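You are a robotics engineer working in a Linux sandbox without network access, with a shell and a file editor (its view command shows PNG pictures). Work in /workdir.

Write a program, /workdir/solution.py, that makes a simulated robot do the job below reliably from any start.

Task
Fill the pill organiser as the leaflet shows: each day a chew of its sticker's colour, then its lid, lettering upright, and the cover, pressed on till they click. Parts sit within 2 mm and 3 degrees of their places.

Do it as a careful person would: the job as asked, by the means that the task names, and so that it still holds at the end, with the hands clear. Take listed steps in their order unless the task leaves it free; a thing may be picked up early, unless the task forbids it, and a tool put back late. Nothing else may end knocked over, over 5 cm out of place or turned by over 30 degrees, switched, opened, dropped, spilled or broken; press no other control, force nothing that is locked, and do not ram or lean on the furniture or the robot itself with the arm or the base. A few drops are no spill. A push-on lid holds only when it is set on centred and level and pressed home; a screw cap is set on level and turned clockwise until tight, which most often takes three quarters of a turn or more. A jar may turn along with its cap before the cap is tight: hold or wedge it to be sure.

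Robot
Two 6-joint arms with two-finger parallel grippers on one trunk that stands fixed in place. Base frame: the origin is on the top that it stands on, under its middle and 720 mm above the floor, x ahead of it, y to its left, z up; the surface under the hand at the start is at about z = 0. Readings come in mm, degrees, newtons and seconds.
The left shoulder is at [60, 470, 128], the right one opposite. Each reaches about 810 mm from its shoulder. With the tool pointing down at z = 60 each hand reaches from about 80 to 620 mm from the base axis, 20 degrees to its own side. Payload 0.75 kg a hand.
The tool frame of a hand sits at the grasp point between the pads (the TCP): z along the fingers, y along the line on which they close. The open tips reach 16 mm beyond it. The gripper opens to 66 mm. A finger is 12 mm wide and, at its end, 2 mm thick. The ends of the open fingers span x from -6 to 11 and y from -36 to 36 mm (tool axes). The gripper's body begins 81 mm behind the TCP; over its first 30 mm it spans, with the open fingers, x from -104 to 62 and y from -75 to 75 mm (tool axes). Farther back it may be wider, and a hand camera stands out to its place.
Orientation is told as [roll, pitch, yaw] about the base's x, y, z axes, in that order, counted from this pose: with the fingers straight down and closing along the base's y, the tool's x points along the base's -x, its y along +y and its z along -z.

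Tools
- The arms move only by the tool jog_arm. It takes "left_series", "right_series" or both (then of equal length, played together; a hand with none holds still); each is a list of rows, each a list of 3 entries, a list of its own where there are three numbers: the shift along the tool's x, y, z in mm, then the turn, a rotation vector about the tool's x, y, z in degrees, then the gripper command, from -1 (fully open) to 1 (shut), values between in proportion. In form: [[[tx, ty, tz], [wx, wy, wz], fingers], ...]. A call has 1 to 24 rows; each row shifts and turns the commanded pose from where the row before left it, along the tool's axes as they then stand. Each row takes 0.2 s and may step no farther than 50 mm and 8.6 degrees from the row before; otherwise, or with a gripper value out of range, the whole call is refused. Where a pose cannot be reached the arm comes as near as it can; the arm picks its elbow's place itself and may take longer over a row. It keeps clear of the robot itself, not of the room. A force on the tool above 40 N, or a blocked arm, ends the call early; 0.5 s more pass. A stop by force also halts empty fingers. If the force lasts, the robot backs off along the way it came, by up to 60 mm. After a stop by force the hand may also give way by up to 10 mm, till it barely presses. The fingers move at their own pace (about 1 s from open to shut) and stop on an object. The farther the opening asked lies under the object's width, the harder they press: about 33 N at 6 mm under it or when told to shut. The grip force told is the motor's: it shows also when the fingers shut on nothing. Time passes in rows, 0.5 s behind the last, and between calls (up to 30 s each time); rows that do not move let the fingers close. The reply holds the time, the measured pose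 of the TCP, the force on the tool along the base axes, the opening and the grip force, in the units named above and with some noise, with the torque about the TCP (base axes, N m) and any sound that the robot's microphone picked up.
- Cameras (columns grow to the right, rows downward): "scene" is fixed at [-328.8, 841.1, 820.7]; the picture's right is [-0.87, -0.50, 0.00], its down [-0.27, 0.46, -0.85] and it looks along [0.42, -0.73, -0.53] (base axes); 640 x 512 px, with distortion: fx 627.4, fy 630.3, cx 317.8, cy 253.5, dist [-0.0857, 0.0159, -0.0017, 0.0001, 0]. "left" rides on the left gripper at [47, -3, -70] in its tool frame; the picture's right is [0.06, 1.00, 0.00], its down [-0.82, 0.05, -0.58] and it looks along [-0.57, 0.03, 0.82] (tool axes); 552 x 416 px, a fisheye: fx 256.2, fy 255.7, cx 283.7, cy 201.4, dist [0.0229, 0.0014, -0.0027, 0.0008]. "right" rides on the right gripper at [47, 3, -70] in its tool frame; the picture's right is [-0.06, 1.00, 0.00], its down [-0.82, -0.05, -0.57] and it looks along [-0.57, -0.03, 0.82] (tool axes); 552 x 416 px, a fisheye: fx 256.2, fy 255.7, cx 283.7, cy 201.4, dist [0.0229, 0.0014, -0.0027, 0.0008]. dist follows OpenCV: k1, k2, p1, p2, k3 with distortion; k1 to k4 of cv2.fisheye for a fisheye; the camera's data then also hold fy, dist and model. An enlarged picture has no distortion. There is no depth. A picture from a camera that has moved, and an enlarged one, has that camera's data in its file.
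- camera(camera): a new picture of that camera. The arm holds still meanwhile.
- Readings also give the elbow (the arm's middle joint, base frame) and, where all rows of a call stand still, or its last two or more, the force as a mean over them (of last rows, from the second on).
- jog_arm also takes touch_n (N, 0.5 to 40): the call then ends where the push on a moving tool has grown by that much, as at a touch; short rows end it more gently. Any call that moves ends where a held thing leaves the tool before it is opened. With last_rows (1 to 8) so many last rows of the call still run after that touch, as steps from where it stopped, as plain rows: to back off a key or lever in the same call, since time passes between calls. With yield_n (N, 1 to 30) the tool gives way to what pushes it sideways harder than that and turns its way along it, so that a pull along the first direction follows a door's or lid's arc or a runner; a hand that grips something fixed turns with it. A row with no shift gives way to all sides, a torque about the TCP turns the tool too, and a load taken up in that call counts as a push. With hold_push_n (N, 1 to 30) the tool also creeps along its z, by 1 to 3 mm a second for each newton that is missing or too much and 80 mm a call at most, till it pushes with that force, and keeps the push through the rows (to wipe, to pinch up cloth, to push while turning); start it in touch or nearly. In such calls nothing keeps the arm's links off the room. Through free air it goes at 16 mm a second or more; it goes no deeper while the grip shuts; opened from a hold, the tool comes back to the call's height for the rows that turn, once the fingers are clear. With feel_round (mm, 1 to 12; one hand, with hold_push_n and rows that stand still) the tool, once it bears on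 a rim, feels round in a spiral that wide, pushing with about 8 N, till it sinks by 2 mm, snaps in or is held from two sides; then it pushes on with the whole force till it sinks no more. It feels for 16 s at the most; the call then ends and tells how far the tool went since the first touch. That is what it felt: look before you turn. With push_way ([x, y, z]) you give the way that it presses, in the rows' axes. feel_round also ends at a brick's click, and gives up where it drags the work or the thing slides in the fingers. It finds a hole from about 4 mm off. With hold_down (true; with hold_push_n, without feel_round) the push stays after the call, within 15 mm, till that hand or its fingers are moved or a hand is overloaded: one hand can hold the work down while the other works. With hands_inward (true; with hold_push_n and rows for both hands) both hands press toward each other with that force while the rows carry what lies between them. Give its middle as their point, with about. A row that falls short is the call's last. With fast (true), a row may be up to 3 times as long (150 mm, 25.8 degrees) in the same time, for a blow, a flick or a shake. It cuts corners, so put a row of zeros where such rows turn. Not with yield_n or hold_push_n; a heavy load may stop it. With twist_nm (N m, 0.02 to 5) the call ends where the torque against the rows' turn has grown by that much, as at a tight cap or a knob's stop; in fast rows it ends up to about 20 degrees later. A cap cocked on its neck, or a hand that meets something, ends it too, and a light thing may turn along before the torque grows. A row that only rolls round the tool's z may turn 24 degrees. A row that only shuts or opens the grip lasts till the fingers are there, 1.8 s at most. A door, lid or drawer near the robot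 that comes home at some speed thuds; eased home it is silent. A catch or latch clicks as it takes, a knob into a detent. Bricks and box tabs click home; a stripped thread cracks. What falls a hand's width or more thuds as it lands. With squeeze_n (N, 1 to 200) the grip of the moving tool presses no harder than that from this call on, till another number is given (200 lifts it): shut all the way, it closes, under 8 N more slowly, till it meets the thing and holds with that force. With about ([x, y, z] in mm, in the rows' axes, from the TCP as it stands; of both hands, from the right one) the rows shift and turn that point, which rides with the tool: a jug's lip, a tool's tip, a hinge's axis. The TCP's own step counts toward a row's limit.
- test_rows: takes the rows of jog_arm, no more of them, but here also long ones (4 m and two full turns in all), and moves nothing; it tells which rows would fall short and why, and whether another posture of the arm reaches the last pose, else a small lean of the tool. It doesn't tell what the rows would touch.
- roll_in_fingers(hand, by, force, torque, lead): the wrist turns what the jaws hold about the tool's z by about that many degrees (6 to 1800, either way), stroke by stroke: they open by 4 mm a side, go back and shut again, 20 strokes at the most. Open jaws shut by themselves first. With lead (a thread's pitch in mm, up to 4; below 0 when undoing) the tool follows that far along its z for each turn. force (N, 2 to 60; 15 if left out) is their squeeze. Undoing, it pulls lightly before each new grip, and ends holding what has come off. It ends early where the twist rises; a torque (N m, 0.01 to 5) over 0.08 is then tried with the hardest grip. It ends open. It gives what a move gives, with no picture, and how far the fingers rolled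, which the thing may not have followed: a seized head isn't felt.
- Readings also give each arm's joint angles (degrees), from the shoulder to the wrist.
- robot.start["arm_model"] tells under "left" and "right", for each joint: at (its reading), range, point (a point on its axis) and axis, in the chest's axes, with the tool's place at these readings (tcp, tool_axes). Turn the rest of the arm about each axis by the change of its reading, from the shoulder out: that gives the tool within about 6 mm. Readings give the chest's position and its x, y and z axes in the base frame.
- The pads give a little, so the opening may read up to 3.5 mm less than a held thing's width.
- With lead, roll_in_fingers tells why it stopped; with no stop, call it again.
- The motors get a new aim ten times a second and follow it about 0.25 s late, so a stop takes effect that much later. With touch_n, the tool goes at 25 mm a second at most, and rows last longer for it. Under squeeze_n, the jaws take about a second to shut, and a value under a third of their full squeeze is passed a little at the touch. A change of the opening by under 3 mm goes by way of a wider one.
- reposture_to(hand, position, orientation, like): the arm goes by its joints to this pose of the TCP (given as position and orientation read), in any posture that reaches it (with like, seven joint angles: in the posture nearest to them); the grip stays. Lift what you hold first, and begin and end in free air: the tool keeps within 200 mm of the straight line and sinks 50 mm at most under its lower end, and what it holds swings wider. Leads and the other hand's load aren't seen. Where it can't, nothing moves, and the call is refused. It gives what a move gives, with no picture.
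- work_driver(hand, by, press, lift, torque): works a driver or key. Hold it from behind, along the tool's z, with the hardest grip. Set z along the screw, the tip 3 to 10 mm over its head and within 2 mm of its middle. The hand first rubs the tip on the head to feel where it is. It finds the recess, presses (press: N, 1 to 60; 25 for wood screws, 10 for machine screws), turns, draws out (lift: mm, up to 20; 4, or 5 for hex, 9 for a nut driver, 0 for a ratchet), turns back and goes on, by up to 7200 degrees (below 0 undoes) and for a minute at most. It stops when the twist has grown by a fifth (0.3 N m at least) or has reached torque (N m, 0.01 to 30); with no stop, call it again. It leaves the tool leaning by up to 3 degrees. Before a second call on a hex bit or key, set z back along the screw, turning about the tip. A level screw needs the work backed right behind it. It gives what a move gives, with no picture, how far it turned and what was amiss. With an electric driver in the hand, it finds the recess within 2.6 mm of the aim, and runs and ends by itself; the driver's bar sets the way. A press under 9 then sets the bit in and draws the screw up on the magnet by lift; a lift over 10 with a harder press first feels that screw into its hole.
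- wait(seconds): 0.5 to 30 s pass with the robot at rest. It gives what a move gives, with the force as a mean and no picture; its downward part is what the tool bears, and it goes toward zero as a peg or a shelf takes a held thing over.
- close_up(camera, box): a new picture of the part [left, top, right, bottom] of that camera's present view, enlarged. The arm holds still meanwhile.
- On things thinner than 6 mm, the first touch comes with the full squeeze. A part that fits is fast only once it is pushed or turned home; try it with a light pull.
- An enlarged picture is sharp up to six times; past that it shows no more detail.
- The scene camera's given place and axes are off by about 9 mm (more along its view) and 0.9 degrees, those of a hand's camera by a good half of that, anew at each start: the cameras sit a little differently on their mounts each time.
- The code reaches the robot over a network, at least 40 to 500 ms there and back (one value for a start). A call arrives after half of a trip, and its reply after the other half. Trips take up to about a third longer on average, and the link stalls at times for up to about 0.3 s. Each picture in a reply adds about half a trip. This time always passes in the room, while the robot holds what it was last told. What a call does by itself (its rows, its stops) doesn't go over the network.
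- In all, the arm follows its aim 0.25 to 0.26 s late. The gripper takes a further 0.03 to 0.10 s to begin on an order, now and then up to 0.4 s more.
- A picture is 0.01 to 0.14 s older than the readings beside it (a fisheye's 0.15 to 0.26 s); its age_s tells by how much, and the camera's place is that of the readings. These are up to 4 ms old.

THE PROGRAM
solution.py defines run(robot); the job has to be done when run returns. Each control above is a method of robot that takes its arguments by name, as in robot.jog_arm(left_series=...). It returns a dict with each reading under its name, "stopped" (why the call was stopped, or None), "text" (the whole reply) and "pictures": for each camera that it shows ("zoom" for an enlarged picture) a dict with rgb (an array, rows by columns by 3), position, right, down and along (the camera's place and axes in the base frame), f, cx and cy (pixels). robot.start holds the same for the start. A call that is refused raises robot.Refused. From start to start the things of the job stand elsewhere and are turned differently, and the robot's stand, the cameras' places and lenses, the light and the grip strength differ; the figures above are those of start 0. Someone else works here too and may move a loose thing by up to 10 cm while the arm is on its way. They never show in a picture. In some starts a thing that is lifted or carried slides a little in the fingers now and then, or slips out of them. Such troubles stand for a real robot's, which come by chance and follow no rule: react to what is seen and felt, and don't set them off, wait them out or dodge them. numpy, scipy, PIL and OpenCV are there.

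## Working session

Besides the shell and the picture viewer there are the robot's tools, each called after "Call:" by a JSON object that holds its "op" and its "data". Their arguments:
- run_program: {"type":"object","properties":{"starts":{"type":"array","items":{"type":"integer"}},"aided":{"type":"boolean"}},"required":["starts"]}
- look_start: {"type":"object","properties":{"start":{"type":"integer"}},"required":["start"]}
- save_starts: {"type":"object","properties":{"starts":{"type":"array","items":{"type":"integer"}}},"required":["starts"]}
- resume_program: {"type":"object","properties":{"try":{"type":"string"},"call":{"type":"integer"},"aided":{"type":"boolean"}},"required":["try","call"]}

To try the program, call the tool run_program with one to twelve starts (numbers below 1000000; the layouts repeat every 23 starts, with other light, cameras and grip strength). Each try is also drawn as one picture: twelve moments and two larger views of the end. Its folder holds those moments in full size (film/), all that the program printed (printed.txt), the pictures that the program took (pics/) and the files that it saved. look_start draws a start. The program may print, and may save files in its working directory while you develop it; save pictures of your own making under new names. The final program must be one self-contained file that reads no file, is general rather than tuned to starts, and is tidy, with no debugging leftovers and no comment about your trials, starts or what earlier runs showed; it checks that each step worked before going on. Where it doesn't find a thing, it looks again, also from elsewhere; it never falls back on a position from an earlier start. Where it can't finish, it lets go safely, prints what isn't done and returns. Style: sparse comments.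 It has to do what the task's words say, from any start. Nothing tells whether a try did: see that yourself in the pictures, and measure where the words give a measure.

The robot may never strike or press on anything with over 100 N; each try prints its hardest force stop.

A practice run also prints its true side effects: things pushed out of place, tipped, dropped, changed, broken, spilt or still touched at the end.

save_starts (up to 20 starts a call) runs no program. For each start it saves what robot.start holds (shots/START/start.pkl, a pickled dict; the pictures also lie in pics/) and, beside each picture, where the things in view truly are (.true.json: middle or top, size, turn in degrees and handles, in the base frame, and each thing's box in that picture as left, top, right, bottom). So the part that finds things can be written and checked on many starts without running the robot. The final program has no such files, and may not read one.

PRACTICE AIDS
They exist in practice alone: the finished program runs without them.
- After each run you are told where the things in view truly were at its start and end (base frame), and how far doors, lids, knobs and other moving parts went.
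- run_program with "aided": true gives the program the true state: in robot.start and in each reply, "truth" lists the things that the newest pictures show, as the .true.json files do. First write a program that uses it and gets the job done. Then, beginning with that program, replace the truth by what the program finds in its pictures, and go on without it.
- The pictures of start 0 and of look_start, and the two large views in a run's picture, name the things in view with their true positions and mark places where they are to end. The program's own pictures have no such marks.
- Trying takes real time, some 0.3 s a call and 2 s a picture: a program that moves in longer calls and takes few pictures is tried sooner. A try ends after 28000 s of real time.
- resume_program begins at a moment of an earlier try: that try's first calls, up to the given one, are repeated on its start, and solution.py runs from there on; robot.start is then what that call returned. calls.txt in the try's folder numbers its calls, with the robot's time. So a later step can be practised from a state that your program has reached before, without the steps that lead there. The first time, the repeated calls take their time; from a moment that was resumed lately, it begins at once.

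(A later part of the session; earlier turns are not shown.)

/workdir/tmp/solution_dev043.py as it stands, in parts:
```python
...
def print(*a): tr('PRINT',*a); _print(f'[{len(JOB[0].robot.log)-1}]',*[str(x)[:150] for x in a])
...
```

Call:
{"op": "run_program", "data": {"starts": [117,104,109,108,106,103], "aided": true}}

```text
start 117: the program ran to its end; ended at 398 s after 229 calls; force stops 0; side effects: none; picture: runs/064_start117/film.png
truly, at the start (base frame, mm): calcium chew middle [246.0, 137.0, 7.0], turned -3.0 degrees; iron chew middle [294.0, 158.0, 7.0], turned -96.0 degrees; calcium chew middle [308.0, 197.0, 7.0], turned 26.0 degrees; zinc chew middle [339.0, 330.0, 7.0], turned 6.0 degrees; iron chew middle [236.0, -122.0, 7.0], turned -12.0 degrees; calcium chew middle [514.0, -148.0, 7.0], turned -178.0 degrees; zinc chew middle [185.0, 18.0, 7.0], turned -40.0 degrees; monday lid middle [367.0, -299.0, 8.0], turned 111.0 degrees; tuesday lid middle [402.0, -482.0, 8.0], turned 71.0 degrees; wednesday lid middle [455.0, -291.0, 8.0], turned -171.0 degrees; thursday lid middle [352.0, -405.0, 8.0], turned -37.0 degrees; friday lid middle [120.0, -287.0, 8.0], turned -179.0 degrees; saturday lid middle [186.0, -157.0, 8.0], turned -91.0 degrees; sunday lid middle [90.0, -170.0, 8.0], turned -12.0 degrees; organiser cover middle [426.0, -88.0, 13.0], turned -91.0 degrees; pill organiser middle [318.0, -40.0, 20.0], turned -90.0 degrees
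truly, at the end (base frame, mm): calcium chew middle [246.0, 137.0, 7.0], turned -3.0 degrees; iron chew middle [330.0, 33.0, 16.0], turned -90.0 degrees; calcium chew middle [308.0, 197.0, 7.0], turned 26.0 degrees; zinc chew middle [339.0, 330.0, 7.0], turned 6.0 degrees; iron chew middle [236.0, -122.0, 7.0], turned -12.0 degrees; calcium chew middle [514.0, -148.0, 7.0], turned -178.0 degrees; zinc chew middle [331.0, -147.0, 16.0], turned -90.0 degrees; monday lid middle [330.0, 69.0, 37.0], turned -90.0 degrees; tuesday lid middle [330.0, 33.0, 37.0], turned -90.0 degrees; wednesday lid middle [330.0, -3.0, 37.0], turned -90.0 degrees; thursday lid middle [352.0, -405.0, 8.0], turned -37.0 degrees; friday lid middle [120.0, -287.0, 8.0], turned -179.0 degrees; saturday lid middle [186.0, -157.0, 8.0], turned -91.0 degrees; sunday lid middle [90.0, -170.0, 8.0], turned -12.0 degrees; organiser cover middle [426.0, -88.0, 13.0], turned -91.0 degrees; price ticket middle [230.0, 442.0, 29.0], turned -90.0 degrees
snap True ['j1.4', 'j1.7', 'P2.0*'] False
snap True ['j1.4', 'j1.7', 'P3.5*'] False
snap True ['j1.2', 'P2.3*'] False
[229] The organiser is filled and closed.
i1:0.7/1.6 i1:0.4/0.8 c1:0.7/0.8 i6:0.4/0.0 c6:0.7/0.6 c1:0.6/0.6 c1:0.7/0.7 left 0 calls 230 clock 397.5 real 611 MB 299

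start 104: the program ran to its end; ended at 496 s after 242 calls; force stops 0; side effects: none; picture: runs/064_start104/film.png
truly, at the start (base frame, mm): calcium chew middle [485.0, -36.0, 7.0], turned -35.0 degrees; iron chew middle [231.0, -192.0, 7.0], turned -112.0 degrees; calcium chew middle [479.0, 150.0, 7.0], turned 156.0 degrees; zinc chew middle [259.0, 152.0, 7.0], turned 116.0 degrees; iron chew middle [392.0, 124.0, 7.0], turned 86.0 degrees; calcium chew middle [186.0, 159.0, 7.0], turned -52.0 degrees; zinc chew middle [178.0, -117.0, 7.0], turned -145.0 degrees; monday lid middle [354.0, -439.0, 8.0], turned 14.0 degrees; tuesday lid middle [193.0, -461.0, 8.0], turned -69.0 degrees; wednesday lid middle [48.0, -275.0, 8.0], turned -40.0 degrees; thursday lid middle [195.0, -369.0, 8.0], turned 37.0 degrees; friday lid middle [411.0, -393.0, 8.0], turned -1.0 degrees; saturday lid middle [395.0, -305.0, 8.0], turned -14.0 degrees; sunday lid middle [164.0, -258.0, 8.0], turned -28.0 degrees; organiser cover middle [424.0, -82.0, 13.0], turned -90.0 degrees; pill organiser middle [318.0, -90.0, 20.0], turned -90.0 degrees
truly, at the end (base frame, mm): calcium chew middle [485.0, -36.0, 7.0], turned -35.0 degrees; iron chew middle [231.0, -192.0, 7.0], turned -112.0 degrees; calcium chew middle [479.0, 150.0, 7.0], turned 156.0 degrees; zinc chew middle [259.0, 152.0, 7.0], turned 116.0 degrees; iron chew middle [331.0, -17.0, 16.0], turned -90.0 degrees; calcium chew middle [186.0, 159.0, 7.0], turned -52.0 degrees; zinc chew middle [331.0, -197.0, 16.0], turned 180.0 degrees; monday lid middle [331.0, 19.0, 37.0], turned -90.0 degrees; tuesday lid middle [331.0, -17.0, 37.0], turned -90.0 degrees; wednesday lid middle [331.0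, -53.0, 37.0], turned -90.0 degrees; thursday lid middle [195.0, -369.0, 8.0], turned 37.0 degrees; friday lid middle [411.0, -393.0, 8.0], turned -1.0 degrees; saturday lid middle [395.0, -305.0, 8.0], turned -14.0 degrees; sunday lid middle [164.0, -258.0, 8.0], turned -28.0 degrees; organiser cover middle [424.0, -82.0, 13.0], turned -90.0 degrees; lane divider middle [377.0, 443.0, 30.0], turned -90.0 degrees
snap True ['j1.6', 'P2.6*'] False
snap True ['j1.6', 'P2.2*'] False
snap True ['j1.6', 'j2.0', 'j2.0', 'P3.7*'] True
[242] The organiser is filled and closed.
i1:0.9/0.3 i1:0.8/0.7 c1:0.5/0.3 i6:0.5/0.2 c6:0.3/0.3 c1:0.7/0.4 c1:0.6/0.5 left 0 calls 243 clock 496.0 real 640 MB 341

start 109: the program ran to its end; ended at 454 s after 243 calls; force stops 0; side effects: none; picture: runs/064_start109/film.png
truly, at the start (base frame, mm): calcium chew middle [274.0, 104.0, 7.0], turned -148.0 degrees; iron chew middle [154.0, -72.0, 7.0], turned 106.0 degrees; calcium chew middle [222.0, 14.0, 7.0], turned 14.0 degrees; zinc chew middle [446.0, 189.0, 7.0], turned -19.0 degrees; iron chew middle [284.0, 241.0, 7.0], turned -144.0 degrees; calcium chew middle [413.0, 124.0, 7.0], turned 158.0 degrees; zinc chew middle [498.0, 190.0, 7.0], turned -165.0 degrees; monday lid middle [445.0, -285.0, 8.0], turned -96.0 degrees; tuesday lid middle [290.0, -455.0, 8.0], turned -66.0 degrees; wednesday lid middle [147.0, -304.0, 8.0], turned 178.0 degrees; thursday lid middle [125.0, -169.0, 8.0], turned -95.0 degrees; friday lid middle [222.0, -47.0, 8.0], turned -14.0 degrees; saturday lid middle [497.0, -357.0, 8.0], turned 48.0 degrees; sunday lid middle [517.0, -462.0, 8.0], turned -67.0 degrees; organiser cover middle [442.0, -49.0, 13.0], turned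 -108.0 degrees; pill organiser middle [318.0, -90.0, 20.0], turned -90.0 degrees
truly, at the end (base frame, mm): calcium chew middle [274.0, 104.0, 7.0], turned -148.0 degrees; iron chew middle [154.0, -72.0, 7.0], turned 106.0 degrees; calcium chew middle [222.0, 14.0, 7.0], turned 14.0 degrees; zinc chew middle [330.0, -197.0, 16.0], turned 90.0 degrees; calcium chew middle [413.0, 124.0, 7.0], turned 158.0 degrees; zinc chew middle [498.0, 190.0, 7.0], turned -165.0 degrees; monday lid middle [330.0, 19.0, 37.0], turned -90.0 degrees; tuesday lid middle [330.0, -17.0, 37.0], turned -90.0 degrees; wednesday lid middle [330.0, -53.0, 37.0], turned -90.0 degrees; thursday lid middle [125.0, -169.0, 8.0], turned -95.0 degrees; friday lid middle [222.0, -47.0, 8.0], turned -14.0 degrees; saturday lid middle [497.0, -357.0, 8.0], turned 48.0 degrees; sunday lid middle [517.0, -462.0, 8.0], turned -67.0 degrees; organiser cover middle [442.0, -49.0, 13.0], turned -108.0 degrees; price ticket middle [230.0, 392.0, 29.0], turned -90.0 degrees; lane divider middle [377.0, 407.0, 30.0], turned -90.0 degrees
snap True ['j1.5', 'P3.2*'] False
snap True ['j1.6', 'P1.8*'] False
snap True ['j1.2', 'j1.8', 'j1.8', 'P2.2*'] False
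[243] The organiser is filled and closed.
i1:0.3/0.8 c1:0.3/0.3 i6:0.2/0.2 c6:0.5/0.3 c1:0.4/0.2 c1:0.4/0.2 left 0 calls 244 clock 453.6 real 643 MB 328

start 108: the program ran to its end; ended at 443 s after 237 calls; force stops 0; side effects: none; picture: runs/064_start108/film.png
truly, at the start (base frame, mm): calcium chew middle [313.0, 199.0, 7.0], turned 11.0 degrees; iron chew middle [448.0, 203.0, 7.0], turned -137.0 degrees; calcium chew middle [142.0, -15.0, 7.0], turned 142.0 degrees; zinc chew middle [191.0, -94.0, 7.0], turned -161.0 degrees; iron chew middle [409.0, 195.0, 7.0], turned -164.0 degrees; calcium chew middle [401.0, 297.0, 7.0], turned 150.0 degrees; zinc chew middle [250.0, 215.0, 7.0], turned 93.0 degrees; monday lid middle [527.0, -459.0, 8.0], turned -126.0 degrees; tuesday lid middle [211.0, -146.0, 8.0], turned 105.0 degrees; wednesday lid middle [372.0, -352.0, 8.0], turned 72.0 degrees; thursday lid middle [249.0, -376.0, 8.0], turned -48.0 degrees; friday lid middle [197.0, -549.0, 8.0], turned 10.0 degrees; saturday lid middle [335.0, -447.0, 8.0], turned -120.0 degrees; sunday lid middle [135.0, -298.0, 8.0], turned -51.0 degrees; organiser cover middle [423.0, -24.0, 13.0], turned 92.0 degrees; pill organiser middle [318.0, -90.0, 20.0], turned -90.0 degrees
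truly, at the end (base frame, mm): calcium chew middle [313.0, 199.0, 7.0], turned 11.0 degrees; iron chew middle [331.0, -17.0, 16.0], turned -90.0 degrees; calcium chew middle [142.0, -15.0, 7.0], turned 142.0 degrees; zinc chew middle [331.0, -197.0, 16.0], turned 89.0 degrees; iron chew middle [409.0, 195.0, 7.0], turned -164.0 degrees; calcium chew middle [401.0, 297.0, 7.0], turned 150.0 degrees; zinc chew middle [250.0, 215.0, 7.0], turned 93.0 degrees; monday lid middle [331.0, 19.0, 37.0], turned -90.0 degrees; tuesday lid middle [331.0, -17.0, 37.0], turned -90.0 degrees; wednesday lid middle [331.0, -53.0, 37.0], turned -90.0 degrees; thursday lid middle [249.0, -376.0, 8.0], turned -48.0 degrees; friday lid middle [197.0, -549.0, 8.0], turned 10.0 degrees; saturday lid middle [335.0, -447.0, 8.0], turned -120.0 degrees; sunday lid middle [135.0, -298.0, 8.0], turned -51.0 degrees; organiser cover middle [423.0, -24.0, 13.0], turned 92.0 degrees; lane divider middle [377.0, 407.0, 30.0], turned -90.0 degrees
snap True ['j1.2', 'j1.9', 'P2.4*'] False
snap True ['j1.5', 'j1.8', 'P2.3*'] False
snap True ['j1.5', 'P1.8*'] False
[237] The organiser is filled and closed.
i1:0.9/1.2 i1:0.5/0.2 c1:0.7/0.1 i6:0.2/0.2 c6:0.4/1.2 c1:0.6/0.2 c1:0.7/0.1 left 0 calls 238 clock 442.9 real 607 MB 331

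start 106: the program ran to its end; ended at 348 s after 212 calls; force stops 0; side effects: none; picture: runs/064_start106/film.png
truly, at the start (base frame, mm): calcium chew middle [374.0, 93.0, 7.0], turned -83.0 degrees; iron chew middle [220.0, 188.0, 7.0], turned -90.0 degrees; calcium chew middle [246.0, 90.0, 7.0], turned -160.0 degrees; zinc chew middle [440.0, 136.0, 7.0], turned -86.0 degrees; iron chew middle [458.0, 180.0, 7.0], turned -137.0 degrees; calcium chew middle [213.0, 42.0, 7.0], turned -63.0 degrees; zinc chew middle [277.0, 143.0, 7.0], turned -152.0 degrees; monday lid middle [314.0, -462.0, 8.0], turned 123.0 degrees; tuesday lid middle [230.0, -322.0, 8.0], turned -176.0 degrees; wednesday lid middle [437.0, -299.0, 8.0], turned -175.0 degrees; thursday lid middle [161.0, -358.0, 8.0], turned -139.0 degrees; friday lid middle [214.0, -109.0, 8.0], turned 79.0 degrees; saturday lid middle [158.0, -254.0, 8.0], turned 47.0 degrees; sunday lid middle [441.0, -393.0, 8.0], turned 159.0 degrees; organiser cover middle [453.0, -86.0, 13.0], turned -101.0 degrees; pill organiser middle [318.0, -90.0, 20.0], turned -90.0 degrees
truly, at the end (base frame, mm): calcium chew middle [374.0, 93.0, 7.0], turned -83.0 degrees; iron chew middle [330.0, -18.0, 16.0], turned -91.0 degrees; calcium chew middle [246.0, 90.0, 7.0], turned -160.0 degrees; zinc chew middle [440.0, 136.0, 7.0], turned -86.0 degrees; iron chew middle [458.0, 180.0, 7.0], turned -137.0 degrees; calcium chew middle [213.0, 42.0, 7.0], turned -63.0 degrees; zinc chew middle [330.0, -199.0, 16.0], turned 90.0 degrees; monday lid middle [330.0, 17.0, 37.0], turned -90.0 degrees; tuesday lid middle [331.0, -19.0, 37.0], turned -90.0 degrees; wednesday lid middle [331.0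, -55.0, 37.0], turned -90.0 degrees; thursday lid middle [161.0, -358.0, 8.0], turned -139.0 degrees; friday lid middle [214.0, -109.0, 8.0], turned 79.0 degrees; saturday lid middle [158.0, -254.0, 8.0], turned 47.0 degrees; sunday lid middle [441.0, -393.0, 8.0], turned 159.0 degrees; organiser cover middle [453.0, -86.0, 13.0], turned -101.0 degrees; lane divider middle [377.0, 407.0, 30.0], turned -90.0 degrees
snap True ['j1.3', 'P3.8*'] True
snap True ['j1.3', 'P3.2*'] False
snap True ['j1.2', 'P1.8*'] False
[212] The organiser is filled and closed.
i1:0.3/0.2 c1:0.6/0.3 i6:0.4/0.3 c6:0.5/0.2 c1:0.4/0.2 c1:0.5/0.2 left 0 calls 213 clock 348.2 real 557 MB 322

start 103: the program ran to its end; ended at 485 s after 262 calls; force stops 0; side effects: none; picture: runs/064_start103/film.png
truly, at the start (base frame, mm): calcium chew middle [258.0, 93.0, 7.0], turned 9.0 degrees; iron chew middle [201.0, -30.0, 7.0], turned 97.0 degrees; calcium chew middle [367.0, 202.0, 7.0], turned 170.0 degrees; zinc chew middle [117.0, 107.0, 7.0], turned 48.0 degrees; iron chew middle [168.0, 13.0, 7.0], turned 94.0 degrees; calcium chew middle [293.0, -299.0, 7.0], turned 138.0 degrees; zinc chew middle [315.0, 166.0, 7.0], turned -65.0 degrees; monday lid middle [201.0, -543.0, 8.0], turned -46.0 degrees; tuesday lid middle [280.0, -413.0, 8.0], turned 104.0 degrees; wednesday lid middle [388.0, -285.0, 8.0], turned 121.0 degrees; thursday lid middle [383.0, -553.0, 8.0], turned -120.0 degrees; friday lid middle [207.0, -243.0, 8.0], turned -91.0 degrees; saturday lid middle [154.0, -301.0, 8.0], turned 179.0 degrees; sunday lid middle [356.0, -352.0, 8.0], turned -95.0 degrees; organiser cover middle [420.0, -60.0, 13.0], turned -97.0 degrees; pill organiser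 middle [318.0, -90.0, 20.0], turned -90.0 degrees
truly, at the end (base frame, mm): calcium chew middle [258.0, 93.0, 7.0], turned 9.0 degrees; iron chew middle [201.0, -30.0, 7.0], turned 97.0 degrees; calcium chew middle [367.0, 202.0, 7.0], turned 170.0 degrees; zinc chew middle [330.0, -198.0, 16.0], turned 0.0 degrees; calcium chew middle [293.0, -299.0, 7.0], turned 138.0 degrees; zinc chew middle [315.0, 166.0, 7.0], turned -65.0 degrees; monday lid middle [330.0, 18.0, 37.0], turned -90.0 degrees; tuesday lid middle [330.0, -18.0, 37.0], turned -90.0 degrees; wednesday lid middle [330.0, -54.0, 37.0], turned -89.0 degrees; thursday lid middle [383.0, -553.0, 8.0], turned -120.0 degrees; friday lid middle [207.0, -243.0, 8.0], turned -91.0 degrees; saturday lid middle [154.0, -301.0, 8.0], turned 179.0 degrees; sunday lid middle [356.0, -352.0, 8.0], turned -95.0 degrees; organiser cover middle [420.0, -60.0, 13.0], turned -97.0 degrees; price ticket middle [230.0, 392.0, 29.0], turned -90.0 degrees; pill organiser middle [318.0, -90.0, 20.0], turned -90.0 degrees
snap True ['j1.4', 'P3.1*'] False
snap True ['j1.5', 'P3.2*'] False
snap True ['j1.1', 'P2.0*'] False
[262] The organiser is filled and closed.
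i1:0.4/0.5 c1:0.2/0.5 i6:0.4/0.1 c6:0.6/0.0 c1:0.2/0.4 c1:0.1/0.4 left 0 calls 263 clock 485.1 real 683 MB 337
```

```bash
cd /workdir; cat src/*.py > solution.py; python3 -m py_compile solution.py && awk 'length>128' solution.py | wc -l; python3 -m pyflakes solution.py 2>&1 | head; cp solution.py old/solution_065.py; head -30 solution.py; grep -n "open(\|truth\|pickle\|imwrite" solution.py
```

```text
0
python3.13: No module named pyflakes
"""Fills the weekly pill organiser: a chew for each day, the seven lids, then the clear cover.

Lengths are in mm, angles in radians, poses are 4 x 4 matrices. Every part is found with the hand
cameras and placed by comparing it with the organiser in one and the same picture.
"""
import collections
import contextlib
import itertools

import cv2
import numpy as np
from scipy import ndimage
from scipy.spatial.transform import Rotation

DEG = np.pi / 180
DOWN = np.diag([-1.0, 1.0, -1.0])
DAYS = ["Monday", "Tuesday", "Wednesday", "Thursday", "Friday", "Saturday", "Sunday"]


class Trouble(Exception):
    """A step did not work out."""


class Stop(Trouble):
    """The robot ended a move early."""


class Impasse(Exception):
    """The job cannot be taken further."""
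```

Call:
{"op": "run_program", "data": {"starts": [134,135,136,137,138,139,140,141,142,143]}}

```text
start 134: the program ran to its end; ended at 1196 s after 667 calls; force stops 0; side effects: none; picture: runs/065_start134/film.png
truly, at the start (base frame, mm): calcium chew middle [200.0, -62.0, 7.0], turned 62.0 degrees; iron chew middle [333.0, 108.0, 7.0], turned 8.0 degrees; calcium chew middle [296.0, 187.0, 7.0], turned 42.0 degrees; zinc chew middle [132.0, 33.0, 7.0], turned -12.0 degrees; iron chew middle [213.0, 127.0, 7.0], turned 174.0 degrees; calcium chew middle [238.0, 174.0, 7.0], turned -47.0 degrees; zinc chew middle [242.0, 80.0, 7.0], turned 114.0 degrees; monday lid middle [509.0, -396.0, 8.0], turned -32.0 degrees; tuesday lid middle [450.0, -523.0, 8.0], turned 0.0 degrees; wednesday lid middle [186.0, -192.0, 8.0], turned 173.0 degrees; thursday lid middle [305.0, -331.0, 8.0], turned -81.0 degrees; friday lid middle [454.0, -312.0, 8.0], turned 90.0 degrees; saturday lid middle [268.0, -425.0, 8.0], turned 117.0 degrees; sunday lid middle [360.0, -440.0, 8.0], turned 161.0 degrees; organiser cover middle [425.0, -129.0, 13.0], turned -97.0 degrees; lane divider middle [377.0, 479.0, 30.0], turned -90.0 degrees
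truly, at the end (base frame, mm): calcium chew middle [331.0, 19.0, 16.0], turned -180.0 degrees; calcium chew middle [332.0, -161.0, 16.0], turned -90.0 degrees; monday lid middle [331.0, 19.0, 37.0], turned -90.0 degrees; tuesday lid middle [331.0, -17.0, 37.0], turned -90.0 degrees; wednesday lid middle [331.0, -53.0, 37.0], turned -90.0 degrees; thursday lid middle [331.0, -89.0, 37.0], turned -90.0 degrees; friday lid middle [331.0, -125.0, 37.0], turned -90.0 degrees; saturday lid middle [331.0, -161.0, 37.0], turned -90.0 degrees; sunday lid middle [331.0, -197.0, 37.0], turned -90.0 degrees; organiser cover middle [331.0, -89.0, 35.0], turned -90.0 degrees; price ticket middle [230.0, 392.0, 29.0], turned -90.0 degrees; lane divider middle [377.0, 443.0, 30.0], turned -90.0 degrees; lane divider middle [377.0, 407.0, 30.0], turned -90.0 degrees; lane divider middle [377.0, 371.0, 30.0], turned -90.0 degrees; ticket holder middle [230.0, 392.0, 8.0], turned -90.0 degrees; divider holder middle [377.0, 425.0, 10.0], turned -90.0 degrees
The organiser is filled and closed.

start 135: the program ran to its end; ended at 1212 s after 676 calls; force stops 0; side effects: none; picture: runs/065_start135/film.png
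truly, at the start (base frame, mm): calcium chew middle [115.0, -74.0, 7.0], turned -77.0 degrees; iron chew middle [329.0, 226.0, 7.0], turned 106.0 degrees; calcium chew middle [221.0, 5.0, 7.0], turned 101.0 degrees; zinc chew middle [228.0, 62.0, 7.0], turned 64.0 degrees; iron chew middle [403.0, 89.0, 7.0], turned 172.0 degrees; calcium chew middle [136.0, 81.0, 7.0], turned 175.0 degrees; zinc chew middle [278.0, 94.0, 7.0], turned 79.0 degrees; monday lid middle [407.0, -407.0, 8.0], turned 167.0 degrees; tuesday lid middle [292.0, -323.0, 8.0], turned 65.0 degrees; wednesday lid middle [169.0, -133.0, 8.0], turned 12.0 degrees; thursday lid middle [195.0, -218.0, 8.0], turned -90.0 degrees; friday lid middle [232.0, -63.0, 8.0], turned 1.0 degrees; saturday lid middle [155.0, -18.0, 8.0], turned -47.0 degrees; sunday lid middle [110.0, -334.0, 8.0], turned 4.0 degrees; organiser cover middle [442.0, -115.0, 13.0], turned -90.0 degrees; pill organiser middle [318.0, -90.0, 20.0], turned -90.0 degrees
truly, at the end (base frame, mm): iron chew middle [330.0, -14.0, 16.0], turned 0.0 degrees; iron chew middle [330.0, -126.0, 16.0], turned 0.0 degrees; calcium chew middle [330.0, 17.0, 16.0], turned 179.0 degrees; zinc chew middle [330.0, -198.0, 16.0], turned 89.0 degrees; monday lid middle [331.0, 19.0, 37.0], turned -90.0 degrees; tuesday lid middle [331.0, -17.0, 37.0], turned -90.0 degrees; wednesday lid middle [331.0, -53.0, 37.0], turned -90.0 degrees; thursday lid middle [331.0, -89.0, 37.0], turned -90.0 degrees; friday lid middle [331.0, -125.0, 37.0], turned -90.0 degrees; saturday lid middle [331.0, -161.0, 37.0], turned -90.0 degrees; sunday lid middle [331.0, -197.0, 37.0], turned -90.0 degrees; organiser cover middle [331.0, -89.0, 35.0], turned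 -90.0 degrees; lane divider middle [377.0, 443.0, 30.0], turned -90.0 degrees; price ticket middle [230.0, 392.0, 29.0], turned -90.0 degrees; lane divider middle [377.0, 407.0, 30.0], turned -90.0 degrees; lane divider middle [377.0, 479.0, 30.0], turned -90.0 degrees
Trying again: the Monday lid is not where it was
The organiser is filled and closed.

start 136: the program ran to its end; ended at 980 s after 588 calls; force stops 0; side effects: none; picture: runs/065_start136/film.png
truly, at the start (base frame, mm): calcium chew middle [30.0, 186.0, 7.0], turned 38.0 degrees; iron chew middle [164.0, 135.0, 7.0], turned 33.0 degrees; calcium chew middle [236.0, 182.0, 7.0], turned -70.0 degrees; zinc chew middle [368.0, 55.0, 7.0], turned -121.0 degrees; iron chew middle [222.0, 246.0, 7.0], turned 173.0 degrees; calcium chew middle [144.0, -59.0, 7.0], turned -116.0 degrees; zinc chew middle [200.0, 289.0, 7.0], turned -41.0 degrees; monday lid middle [328.0, -483.0, 8.0], turned 33.0 degrees; tuesday lid middle [531.0, -305.0, 8.0], turned -59.0 degrees; wednesday lid middle [318.0, -243.0, 8.0], turned -7.0 degrees; thursday lid middle [159.0, -120.0, 8.0], turned -133.0 degrees; friday lid middle [134.0, 71.0, 8.0], turned -69.0 degrees; saturday lid middle [195.0, -247.0, 8.0], turned -68.0 degrees; sunday lid middle [50.0, -290.0, 8.0], turned 99.0 degrees; organiser cover middle [414.0, -108.0, 13.0], turned -104.0 degrees; pill organiser middle [268.0, -40.0, 20.0], turned -90.0 degrees
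truly, at the end (base frame, mm): calcium chew middle [281.0, -112.0, 16.0], turned 0.0 degrees; iron chew middle [281.0, -75.0, 16.0], turned 179.0 degrees; calcium chew middle [281.0, 68.0, 16.0], turned 90.0 degrees; zinc chew middle [281.0, -147.0, 16.0], turned 89.0 degrees; calcium chew middle [281.0, -3.0, 16.0], turned 0.0 degrees; zinc chew middle [281.0, -39.0, 16.0], turned 180.0 degrees; monday lid middle [281.0, 69.0, 37.0], turned -90.0 degrees; tuesday lid middle [281.0, 33.0, 37.0], turned -90.0 degrees; wednesday lid middle [281.0, -3.0, 37.0], turned -90.0 degrees; thursday lid middle [281.0, -39.0, 37.0], turned -90.0 degrees; friday lid middle [281.0, -75.0, 37.0], turned -90.0 degrees; saturday lid middle [281.0, -111.0, 37.0], turned -90.0 degrees; sunday lid middle [281.0, -147.0, 37.0], turned -90.0 degrees; organiser cover middle [281.0, -39.0, 35.0], turned -90.0 degrees; lane divider middle [327.0, 421.0, 30.0], turned -90.0 degrees; lane divider middle [327.0, 457.0, 30.0], turned -90.0 degrees
The organiser is filled and closed.

start 137: the program ran to its end; ended at 1415 s after 709 calls; force stops 0; side effects: none; picture: runs/065_start137/film.png
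truly, at the start (base frame, mm): calcium chew middle [85.0, 9.0, 7.0], turned 26.0 degrees; iron chew middle [306.0, 260.0, 7.0], turned 24.0 degrees; calcium chew middle [56.0, 244.0, 7.0], turned -13.0 degrees; zinc chew middle [124.0, -32.0, 7.0], turned 119.0 degrees; iron chew middle [130.0, 22.0, 7.0], turned 152.0 degrees; calcium chew middle [157.0, 133.0, 7.0], turned -64.0 degrees; zinc chew middle [319.0, 126.0, 7.0], turned -32.0 degrees; monday lid middle [146.0, -298.0, 8.0], turned 127.0 degrees; tuesday lid middle [93.0, -141.0, 8.0], turned -179.0 degrees; wednesday lid middle [326.0, -356.0, 8.0], turned 26.0 degrees; thursday lid middle [159.0, -142.0, 8.0], turned -80.0 degrees; friday lid middle [384.0, -442.0, 8.0], turned -15.0 degrees; saturday lid middle [279.0, -453.0, 8.0], turned -108.0 degrees; sunday lid middle [393.0, -183.0, 8.0], turned -76.0 degrees; organiser cover middle [392.0, 8.0, 13.0], turned -91.0 degrees; lane divider middle [327.0, 457.0, 30.0], turned -90.0 degrees
truly, at the end (base frame, mm): iron chew middle [281.0, 33.0, 16.0], turned -90.0 degrees; calcium chew middle [281.0, 69.0, 16.0], turned -180.0 degrees; zinc chew middle [281.0, -39.0, 16.0], turned -179.0 degrees; monday lid middle [281.0, 69.0, 37.0], turned -90.0 degrees; tuesday lid middle [281.0, 33.0, 37.0], turned -90.0 degrees; wednesday lid middle [281.0, -3.0, 37.0], turned -90.0 degrees; thursday lid middle [281.0, -39.0, 37.0], turned -90.0 degrees; friday lid middle [281.0, -75.0, 37.0], turned -90.0 degrees; saturday lid middle [281.0, -111.0, 37.0], turned -90.0 degrees; sunday lid middle [281.0, -147.0, 37.0], turned -90.0 degrees; organiser cover middle [281.0, -39.0, 35.0], turned -90.0 degrees; lane divider middle [327.0, 421.0, 30.0],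 turned -90.0 degrees; lane divider middle [327.0, 457.0, 30.0], turned -90.0 degrees; lane divider middle [327.0, 493.0, 30.0], turned -90.0 degrees; lane divider middle [327.0, 529.0, 30.0], turned -90.0 degrees; price ticket middle [180.0, 442.0, 29.0], turned -90.0 degrees
The organiser is filled and closed.

start 138: the program ran to its end; ended at 1501 s after 911 calls; force stops 0; side effects: none; picture: runs/065_start138/film.png
truly, at the start (base frame, mm): calcium chew middle [345.0, 181.0, 7.0], turned -69.0 degrees; iron chew middle [140.0, 135.0, 7.0], turned -126.0 degrees; calcium chew middle [183.0, -38.0, 7.0], turned -140.0 degrees; zinc chew middle [352.0, 103.0, 7.0], turned -167.0 degrees; iron chew middle [348.0, 287.0, 7.0], turned -123.0 degrees; calcium chew middle [226.0, 66.0, 7.0], turned 55.0 degrees; zinc chew middle [80.0, -60.0, 7.0], turned -177.0 degrees; monday lid middle [256.0, -294.0, 8.0], turned 91.0 degrees; tuesday lid middle [434.0, -341.0, 8.0], turned -75.0 degrees; wednesday lid middle [562.0, -345.0, 8.0], turned 71.0 degrees; thursday lid middle [157.0, -145.0, 8.0], turned 151.0 degrees; friday lid middle [350.0, -343.0, 8.0], turned 74.0 degrees; saturday lid middle [256.0, -513.0, 8.0], turned 51.0 degrees; sunday lid middle [232.0, -186.0, 8.0], turned -5.0 degrees; organiser cover middle [452.0, -57.0, 13.0], turned -78.0 degrees; lane divider middle [377.0, 479.0, 30.0], turned -90.0 degrees
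truly, at the end (base frame, mm): monday lid middle [331.0, 19.0, 37.0], turned -90.0 degrees; tuesday lid middle [331.0, -17.0, 37.0], turned -90.0 degrees; wednesday lid middle [331.0, -53.0, 37.0], turned -90.0 degrees; thursday lid middle [331.0, -89.0, 37.0], turned -90.0 degrees; friday lid middle [331.0, -125.0, 37.0], turned -90.0 degrees; saturday lid middle [331.0, -161.0, 37.0], turned -90.0 degrees; sunday lid middle [331.0, -197.0, 37.0], turned -90.0 degrees; organiser cover middle [331.0, -89.0, 35.0], turned -90.0 degrees; price ticket middle [230.0, 392.0, 29.0], turned -90.0 degrees; lane divider middle [377.0, 407.0, 30.0], turned -90.0 degrees; lane divider middle [377.0, 443.0, 30.0], turned -90.0 degrees; price ticket middle [230.0, 480.0, 29.0], turned -90.0 degrees; lane divider middle [377.0, 371.0, 30.0], turned -90.0 degrees; lane divider middle [377.0, 479.0, 30.0], turned -90.0 degrees; ticket holder middle [230.0, 392.0, 8.0], turned -90.0 degrees; divider holder middle [377.0, 425.0, 10.0], turned -90.0 degrees
Trying again: the pink chew was missed
The organiser is filled and closed.

start 139: the program ran to its end; ended at 1062 s after 636 calls; force stops 0; side effects: none; picture: runs/065_start139/film.png
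truly, at the start (base frame, mm): calcium chew middle [414.0, 141.0, 7.0], turned 129.0 degrees; iron chew middle [479.0, 79.0, 7.0], turned -35.0 degrees; calcium chew middle [250.0, 106.0, 7.0], turned 116.0 degrees; zinc chew middle [328.0, 137.0, 7.0], turned -13.0 degrees; iron chew middle [298.0, 90.0, 7.0], turned 137.0 degrees; calcium chew middle [164.0, 64.0, 7.0], turned -97.0 degrees; zinc chew middle [283.0, 249.0, 7.0], turned -161.0 degrees; monday lid middle [516.0, -401.0, 8.0], turned 30.0 degrees; tuesday lid middle [203.0, -277.0, 8.0], turned 90.0 degrees; wednesday lid middle [403.0, -488.0, 8.0], turned -127.0 degrees; thursday lid middle [366.0, -322.0, 8.0], turned 23.0 degrees; friday lid middle [122.0, -92.0, 8.0], turned -55.0 degrees; saturday lid middle [264.0, -370.0, 8.0], turned -128.0 degrees; sunday lid middle [188.0, -446.0, 8.0], turned -122.0 degrees; organiser cover middle [463.0, -138.0, 13.0], turned -82.0 degrees; pill organiser middle [318.0, -90.0, 20.0], turned -90.0 degrees
truly, at the end (base frame, mm): zinc chew middle [330.0, -198.0, 16.0], turned -89.0 degrees; monday lid middle [330.0, 18.0, 37.0], turned -90.0 degrees; tuesday lid middle [330.0, -18.0, 37.0], turned -90.0 degrees; wednesday lid middle [330.0, -54.0, 37.0], turned -90.0 degrees; thursday lid middle [330.0, -90.0, 37.0], turned -90.0 degrees; friday lid middle [330.0, -126.0, 37.0], turned -90.0 degrees; saturday lid middle [330.0, -162.0, 37.0], turned -90.0 degrees; sunday lid middle [330.0, -198.0, 37.0], turned -90.0 degrees; organiser cover middle [330.0, -90.0, 35.0], turned -90.0 degrees; price ticket middle [230.0, 392.0, 29.0], turned -90.0 degrees; lane divider middle [377.0, 443.0, 30.0], turned -90.0 degrees; lane divider middle [377.0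, 407.0, 30.0], turned -90.0 degrees; price ticket middle [230.0, 480.0, 29.0], turned -90.0 degrees; lane divider middle [377.0, 479.0, 30.0], turned -90.0 degrees; lane divider middle [377.0, 371.0, 30.0], turned -90.0 degrees; ticket holder middle [230.0, 392.0, 8.0], turned -90.0 degrees
The organiser is filled and closed.

start 140: the program ran to its end; ended at 950 s after 623 calls; force stops 0; side effects: none; picture: runs/065_start140/film.png
truly, at the start (base frame, mm): calcium chew middle [246.0, 137.0, 7.0], turned -3.0 degrees; iron chew middle [294.0, 158.0, 7.0], turned -96.0 degrees; calcium chew middle [308.0, 197.0, 7.0], turned 26.0 degrees; zinc chew middle [339.0, 330.0, 7.0], turned 6.0 degrees; iron chew middle [236.0, -122.0, 7.0], turned -12.0 degrees; calcium chew middle [514.0, -148.0, 7.0], turned -178.0 degrees; zinc chew middle [185.0, 18.0, 7.0], turned -40.0 degrees; monday lid middle [367.0, -299.0, 8.0], turned 111.0 degrees; tuesday lid middle [402.0, -482.0, 8.0], turned 71.0 degrees; wednesday lid middle [455.0, -291.0, 8.0], turned -171.0 degrees; thursday lid middle [352.0, -405.0, 8.0], turned -37.0 degrees; friday lid middle [120.0, -287.0, 8.0], turned -179.0 degrees; saturday lid middle [186.0, -157.0, 8.0], turned -91.0 degrees; sunday lid middle [90.0, -170.0, 8.0], turned -12.0 degrees; organiser cover middle [426.0, -88.0, 13.0], turned -91.0 degrees; pill organiser middle [318.0, -40.0, 20.0], turned -90.0 degrees
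truly, at the end (base frame, mm): zinc chew middle [331.0, -39.0, 16.0], turned 180.0 degrees; iron chew middle [331.0, -75.0, 16.0], turned 90.0 degrees; calcium chew middle [331.0, -111.0, 16.0], turned 90.0 degrees; monday lid middle [331.0, 69.0, 37.0], turned -90.0 degrees; tuesday lid middle [331.0, 33.0, 37.0], turned -90.0 degrees; wednesday lid middle [331.0, -3.0, 37.0], turned -90.0 degrees; thursday lid middle [331.0, -39.0, 37.0], turned -90.0 degrees; friday lid middle [331.0, -75.0, 37.0], turned -90.0 degrees; saturday lid middle [331.0, -111.0, 37.0], turned -90.0 degrees; sunday lid middle [331.0, -147.0, 37.0], turned -90.0 degrees; organiser cover middle [331.0, -39.0, 35.0], turned -90.0 degrees; price ticket middle [230.0, 442.0, 29.0], turned -90.0 degrees; lane divider middle [377.0, 421.0, 30.0], turned -90.0 degrees; lane divider middle [377.0, 457.0, 30.0], turned -90.0 degrees; price ticket middle [230.0, 354.0, 29.0], turned -90.0 degrees; lane divider middle [377.0, 493.0, 30.0], turned -90.0 degrees
Trying again: the Saturday lid is not where it was
The organiser is filled and closed.

start 141: the program ran to its end; ended at 1194 s after 788 calls; force stops 0; side effects: none; picture: runs/065_start141/film.png
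truly, at the start (base frame, mm): calcium chew middle [474.0, 76.0, 7.0], turned -106.0 degrees; iron chew middle [278.0, 166.0, 7.0], turned 156.0 degrees; calcium chew middle [282.0, 105.0, 7.0], turned 42.0 degrees; zinc chew middle [195.0, 193.0, 7.0], turned 18.0 degrees; iron chew middle [118.0, 1.0, 7.0], turned 18.0 degrees; calcium chew middle [504.0, 22.0, 7.0], turned -105.0 degrees; zinc chew middle [208.0, -129.0, 7.0], turned 134.0 degrees; monday lid middle [287.0, -445.0, 8.0], turned 38.0 degrees; tuesday lid middle [278.0, -355.0, 8.0], turned 165.0 degrees; wednesday lid middle [153.0, -63.0, 8.0], turned 161.0 degrees; thursday lid middle [376.0, -288.0, 8.0], turned 21.0 degrees; friday lid middle [382.0, -420.0, 8.0], turned -81.0 degrees; saturday lid middle [518.0, -270.0, 8.0], turned -88.0 degrees; sunday lid middle [195.0, -190.0, 8.0], turned -145.0 degrees; organiser cover middle [433.0, -96.0, 13.0], turned -95.0 degrees; pill organiser middle [318.0, -90.0, 20.0], turned -90.0 degrees
truly, at the end (base frame, mm): calcium chew middle [330.0, -53.0, 16.0], turned 179.0 degrees; iron chew middle [331.0, -17.0, 16.0], turned 1.0 degrees; calcium chew middle [330.0, 18.0, 16.0], turned -176.0 degrees; zinc chew middle [331.0, -197.0, 16.0], turned -179.0 degrees; monday lid middle [330.0, 18.0, 37.0], turned -90.0 degrees; tuesday lid middle [330.0, -18.0, 37.0], turned -90.0 degrees; wednesday lid middle [330.0, -54.0, 37.0], turned -90.0 degrees; thursday lid middle [330.0, -90.0, 37.0], turned -90.0 degrees; friday lid middle [331.0, -126.0, 37.0], turned -90.0 degrees; saturday lid middle [331.0, -162.0, 37.0], turned -90.0 degrees; sunday lid middle [331.0, -198.0, 37.0], turned -90.0 degrees; organiser cover middle [330.0, -90.0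, 35.0], turned -90.0 degrees; price ticket middle [230.0, 392.0, 29.0], turned -90.0 degrees; lane divider middle [377.0, 443.0, 30.0], turned -90.0 degrees; lane divider middle [377.0, 407.0, 30.0], turned -90.0 degrees; price ticket middle [230.0, 480.0, 29.0], turned -90.0 degrees
The organiser is filled and closed.

start 142: the program ran to its end; ended at 1531 s after 849 calls; force stops 0; side effects: none; picture: runs/065_start142/film.png
truly, at the start (base frame, mm): calcium chew middle [514.0, -114.0, 7.0], turned 87.0 degrees; iron chew middle [329.0, 243.0, 7.0], turned 84.0 degrees; calcium chew middle [133.0, 218.0, 7.0], turned 46.0 degrees; zinc chew middle [98.0, 8.0, 7.0], turned 39.0 degrees; iron chew middle [516.0, 91.0, 7.0], turned 157.0 degrees; calcium chew middle [362.0, 113.0, 7.0], turned -111.0 degrees; zinc chew middle [373.0, 232.0, 7.0], turned 35.0 degrees; monday lid middle [313.0, -415.0, 8.0], turned 71.0 degrees; tuesday lid middle [57.0, -342.0, 8.0], turned -156.0 degrees; wednesday lid middle [464.0, -286.0, 8.0], turned 86.0 degrees; thursday lid middle [427.0, -473.0, 8.0], turned 118.0 degrees; friday lid middle [210.0, -48.0, 8.0], turned -156.0 degrees; saturday lid middle [345.0, -299.0, 8.0], turned -173.0 degrees; sunday lid middle [191.0, -310.0, 8.0], turned -132.0 degrees; organiser cover middle [435.0, -68.0, 13.0], turned -84.0 degrees; pill organiser middle [318.0, -90.0, 20.0], turned -90.0 degrees
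truly, at the end (base frame, mm): calcium chew middle [330.0, -160.0, 16.0], turned 0.0 degrees; iron chew middle [329.0, -17.0, 16.0], turned -89.0 degrees; zinc chew middle [330.0, -89.0, 16.0], turned 180.0 degrees; iron chew middle [330.0, -125.0, 16.0], turned -89.0 degrees; calcium chew middle [329.0, -53.0, 16.0], turned -90.0 degrees; zinc chew middle [331.0, -197.0, 16.0], turned 180.0 degrees; monday lid middle [330.0, 19.0, 37.0], turned -90.0 degrees; tuesday lid middle [330.0, -17.0, 37.0], turned -89.0 degrees; wednesday lid middle [330.0, -53.0, 37.0], turned -90.0 degrees; thursday lid middle [330.0, -89.0, 37.0], turned -90.0 degrees; friday lid middle [331.0, -125.0, 37.0], turned -90.0 degrees; saturday lid middle [331.0, -161.0, 37.0], turned -90.0 degrees; sunday lid middle [331.0, -197.0, 37.0], turned -90.0 degrees; organiser cover middle [330.0, -89.0, 35.0], turned -90.0 degrees; price ticket middle [230.0, 392.0, 29.0], turned -90.0 degrees; price ticket middle [230.0, 480.0, 29.0], turned -90.0 degrees
Trying again: the Tuesday lid is not where it was
The organiser is filled and closed.

start 143: the program ran to its end; ended at 1162 s after 718 calls; force stops 0; side effects: none; picture: runs/065_start143/film.png
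truly, at the start (base frame, mm): calcium chew middle [250.0, 147.0, 7.0], turned -35.0 degrees; iron chew middle [162.0, 39.0, 7.0], turned 28.0 degrees; calcium chew middle [350.0, 142.0, 7.0], turned -3.0 degrees; zinc chew middle [331.0, 233.0, 7.0], turned 1.0 degrees; iron chew middle [141.0, 102.0, 7.0], turned -106.0 degrees; calcium chew middle [251.0, -161.0, 7.0], turned -175.0 degrees; zinc chew middle [385.0, 41.0, 7.0], turned 74.0 degrees; monday lid middle [410.0, -472.0, 8.0], turned -52.0 degrees; tuesday lid middle [406.0, -537.0, 8.0], turned -92.0 degrees; wednesday lid middle [429.0, -182.0, 8.0], turned 92.0 degrees; thursday lid middle [441.0, -120.0, 8.0], turned -81.0 degrees; friday lid middle [274.0, -377.0, 8.0], turned 103.0 degrees; saturday lid middle [318.0, -448.0, 8.0], turned 35.0 degrees; sunday lid middle [440.0, -244.0, 8.0], turned 98.0 degrees; organiser cover middle [161.0, -140.0, 13.0], turned 91.0 degrees; pill organiser middle [318.0, -140.0, 20.0], turned -90.0 degrees
truly, at the end (base frame, mm): zinc chew middle [330.0, -247.0, 16.0], turned 90.0 degrees; monday lid middle [331.0, -31.0, 37.0], turned -90.0 degrees; tuesday lid middle [331.0, -67.0, 37.0], turned -90.0 degrees; wednesday lid middle [331.0, -103.0, 37.0], turned -90.0 degrees; thursday lid middle [331.0, -139.0, 37.0], turned -90.0 degrees; friday lid middle [331.0, -175.0, 37.0], turned -90.0 degrees; saturday lid middle [331.0, -211.0, 37.0], turned -90.0 degrees; sunday lid middle [331.0, -247.0, 37.0], turned -90.0 degrees; organiser cover middle [331.0, -139.0, 35.0], turned 90.0 degrees; price ticket middle [230.0, 430.0, 29.0], turned -90.0 degrees; lane divider middle [377.0, 429.0, 30.0], turned -90.0 degrees; lane divider middle [377.0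, 393.0, 30.0], turned -90.0 degrees; price ticket middle [230.0, 342.0, 29.0], turned -90.0 degrees; lane divider middle [377.0, 357.0, 30.0], turned -90.0 degrees; lane divider middle [377.0, 321.0, 30.0], turned -90.0 degrees; ticket holder middle [230.0, 342.0, 8.0], turned -90.0 degrees
The organiser is filled and closed.
```

```bash
cd /workdir; ls runs/065_start135 runs/065_start135/pics | head -20; ls runs/065_start135/pics | wc -l; sed -n 1,12p runs/065_start135/calls.txt | cut -c1-260; cat tmp/hybrid.py | head -60
```

```text
runs/065_start135:
calls.txt
film
film.png
pics
printed.txt
solution.py

runs/065_start135/pics:
000_left.json
000_left.png
000_right.json
000_right.png
000_scene.json
000_scene.png
005_right.json
005_right.png
006_zoom.json
006_zoom.png
010_right.json
332
1 3.5 s jog_arm
2 3.9 s test_rows
3 5.9 s jog_arm
4 6.2 s camera
5 6.9 s close_up
6 7.4 s test_rows
7 11.9 s jog_arm
8 12.2 s camera
9 12.9 s close_up
10 13.3 s test_rows
11 17.2 s jog_arm
12 17.5 s camera
class Hybrid:
    def __init__(s,robot,path,n):
        s.r=robot; s.L=pickle.load(open(path,'rb'))[:n+1]; s.start=s.L[0][2]; s.i=1; s.Refused=robot.Refused
    def __getattr__(s,n):
        def f(**k):
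            if s.i>=len(s.L): return getattr(s.r,n)(**k)
            m,_,r=s.L[s.i]; s.i+=1
            if m!=n: raise KeyboardInterrupt(f'diverged at {s.i-1}')
            return {**r,'pictures':{c:{**p,'rgb':cv2.imdecode(p['rgb'],1)} for c,p in r['pictures'].items()}}
        return f
_run2=run
def run(robot): _run2(Hybrid(robot,f'/workdir/runs/{HY[0]}/log.pkl',HY[1]))
```

```bash
cd /workdir; cat > tmp/t110.py <<'EOF'
import sys,re
d=sys.argv[1]
L=[l.split() for l in open(f'runs/{d}/calls.txt')]
prev=0; out=[]
for l in L:
    n,t,name=int(l[0]),float(l[1]),l[3]
    if t-prev>3.3 and name=='jog_arm' and n>int(sys.argv[2]): out.append(f'{n}:{t-prev:.1f}')
    prev=t
print(' '.join(out))
print(' '.join(f"{l[0]}{l[3][0] if l[3]!='close_up' else 'Z'}" for l in L if int(l[0])>int(sys.argv[2]) and l[3]!='jog_arm'))
EOF
python3 tmp/t110.py 065_start135 330; ls runs/065_start135/pics/*.png | wc -l; ls runs/065_start135/pics/*.png | xargs -n1 basename | tr '\n' ' '; cat runs/065_start135/printed.txt; ls tmp/*.py | tr '\n' ' '
```

```text
331:5.0 348:5.7 374:4.3 404:4.3 430:5.6 445:4.0 455:5.6 476:4.8 494:5.5 517:5.8 528:3.4 539:4.4 551:5.3 562:3.5 581:4.1 587:4.7 596:5.8 597:3.4 607:5.7 616:5.7 617:5.4 633:5.6 634:5.7 651:10.4 663:3.6 670:4.2 671:9.5 676:4.5
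332Z 334Z 340Z 342Z 344Z 346Z 347t 350c 351t 352Z 354Z 365Z 372Z 375Z 377Z 380Z 384Z 388Z 398Z 400Z 402Z 403t 405c 406t 407Z 409Z 412c 413t 415c 416t 417Z 419Z 432Z 443Z 444t 446c 447t 448Z 450Z 457Z 474Z 475t 477c 478t 479Z 481Z 495Z 515Z 516t 519c 520t 521Z 523Z 529Z 537Z 538t 540c 541t 542Z 544Z 552Z 560Z 561t 563c 564t 565Z 567Z 582Z 591Z 593Z 594Z 595t 598c 599t 600Z 602Z 615t 618c 619t 620Z 622Z 636Z 646Z 647t 648t 650c 652t 653c 655c 662c 664c 666c
166
000_left.png 000_right.png 000_scene.png 005_right.png 006_zoom.png 010_right.png 011_zoom.png 015_right.png 018_right.png 022_right.png 026_right.png 029_right.png 034_left.png 036_zoom.png 040_left.png 043_left.png 047_left.png 051_left.png 054_left.png 061_right.png 063_zoom.png 066_zoom.png 071_zoom.png 075_zoom.png 077_zoom.png 081_zoom.png 083_zoom.png 085_zoom.png 090_left.png 092_zoom.png 095_zoom.png 102_zoom.png 106_zoom.png 108_zoom.png 111_zoom.png 114_zoom.png 116_zoom.png 127_zoom.png 138_zoom.png 140_zoom.png 142_zoom.png 144_zoom.png 147_zoom.png 173_zoom.png 175_zoom.png 177_zoom.png 179_zoom.png 186_right.png 188_zoom.png 190_zoom.png 196_zoom.png 199_zoom.png 202_zoom.png 208_zoom.png 210_zoom.png 221_zoom.png 223_zoom.png 226_zoom.png 229_right.png 231_zoom.png 233_zoom.png 237_zoom.png 242_zoom.png 244_zoom.png 248_zoom.png 250_zoom.png 255_zoom.png 257_zoom.png 259_zoom.png 261_zoom.png 265_zoom.png 272_zoom.png 274_zoom.png 276_zoom.png 281_left.png 283_zoom.png 285_zoom.png 290_zoom.png 302_right.png 304_zoom.png 306_zoom.png 315_zoom.png 320_zoom.png 331_zoom.png 334_zoom.png 336_zoom.png 340_zoom.png 343_zoom.png 348_zoom.png 350_zoom.png 352_zoom.png 354_zoom.png 356_zoom.png 359_right.png 361_zoom.png 364_zoom.png 371_zoom.png 374_zoom.png 376_zoom.png 383_zoom.png 385_zoom.png 387_zoom.png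 389_zoom.png 393_right.png 395_zoom.png 397_zoom.png 409_zoom.png 416_zoom.png 419_zoom.png 421_zoom.png 425_zoom.png 429_zoom.png 433_zoom.png 443_zoom.png 446_zoom.png 448_zoom.png 451_right.png 453_zoom.png 455_zoom.png 458_right.png 461_right.png 463_zoom.png 465_zoom.png 479_zoom.png 490_zoom.png 494_right.png 496_zoom.png 498_zoom.png 505_zoom.png 523_zoom.png 526_right.png 528_zoom.png 530_zoom.png 545_zoom.png 565_zoom.png 570_right.png 572_zoom.png 574_zoom.png 580_zoom.png 588_zoom.png 591_right.png 593_zoom.png 595_zoom.png 604_zoom.png 612_zoom.png 615_right.png 617_zoom.png 619_zoom.png 635_zoom.png 644_zoom.png 646_zoom.png 647_zoom.png 651_right.png 653_zoom.png 655_zoom.png 672_right.png 674_zoom.png 676_zoom.png 691_zoom.png 701_zoom.png 705_right.png 708_right.png 710_right.png 717_right.png 720_right.png 722_right.png Trying again: the Monday lid is not where it was
The organiser is filled and closed.
tmp/audit.py tmp/base0.py tmp/base1.py tmp/boxpnp.py tmp/cal1.py tmp/cal2.py tmp/cal3.py tmp/cam.py tmp/cov.py tmp/dev.py tmp/drop.py tmp/e1.py tmp/e2.py tmp/e3.py tmp/e4.py tmp/e40.py tmp/e41.py tmp/e5.py tmp/e6.py tmp/e7.py tmp/e8.py tmp/e9.py tmp/ed.py tmp/final.py tmp/fing.py tmp/fric.py tmp/full.py tmp/geo1.py tmp/geo2.py tmp/geo3.py tmp/hybrid.py tmp/kin.py tmp/leaf.py tmp/lib.py tmp/mont.py tmp/ov.py tmp/p1.py tmp/p2.py tmp/p3.py tmp/p4.py tmp/peek.py tmp/peek2.py tmp/q.py tmp/rp.py tmp/rp2.py tmp/rp3.py tmp/rp4.py tmp/solution_dev043.py tmp/sub.py tmp/t1.py tmp/t10.py tmp/t100.py tmp/t101.py tmp/t102.py tmp/t103.py tmp/t104.py tmp/t105.py tmp/t106.py tmp/t107.py tmp/t108.py tmp/t109.py tmp/t11.py tmp/t110.py tmp/t12.py tmp/t13.py tmp/t14.py tmp/t15.py tmp/t16.py tmp/t17.py tmp/t18.py tmp/t19.py tmp/t2.py tmp/t20.py tmp/t21.py tmp/t22.py tmp/t23.py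 tmp/t24.py tmp/t25.py tmp/t26.py tmp/t27.py tmp/t28.py tmp/t29.py tmp/t3.py tmp/t30.py tmp/t31.py tmp/t32.py tmp/t33.py tmp/t4.py tmp/t40.py tmp/t41.py tmp/t42.py tmp/t43.py tmp/t44.py tmp/t45.py tmp/t46.py tmp/t47.py tmp/t48.py tmp/t49.py tmp/t5.py tmp/t50.py tmp/t6.py tmp/t60.py tmp/t61.py tmp/t62.py tmp/t63.py tmp/t7.py tmp/t70.py tmp/t71.py tmp/t8.py tmp/t80.py tmp/t81.py tmp/t82.py tmp/t83.py tmp/t84.py tmp/t85.py tmp/t9.py tmp/t90.py tmp/t91.py tmp/t92.py tmp/t93.py tmp/t94.py tmp/t95.py tmp/t96.py tmp/t97.py tmp/t98.py tmp/t99.py tmp/trace.py tmp/trk.py tmp/x.py tmp/zf.py 
```

```bash
cd /workdir; cat > tmp/m2.py <<'EOF'
import sys,cv2,numpy as np,glob
d=sys.argv[1]; ims=[]
for n in sys.argv[3:]:
    f=glob.glob(f'runs/{d}/pics/{int(n):03d}_*.png')[0]; im=cv2.imread(f).astype(np.float32)
    im=(im*min(3,220/np.percentile(im,98))).clip(0,255).astype(np.uint8)
    im=cv2.resize(im,(400,400),interpolation=cv2.INTER_AREA); cv2.putText(im,n,(4,18),0,.6,(0,255,255),2); ims.append(im)
c=int(sys.argv[2])
while len(ims)%c: ims.append(np.zeros_like(ims[0]))
cv2.imwrite('tmp/m.png',np.vstack([np.hstack(ims[i:i+c]) for i in range(0,len(ims),c)]))
EOF
python3 tmp/m2.py 065_start135 4 175 177 179 208 223 226 479 490 505 523 545 565
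```

```text
(no output)
```

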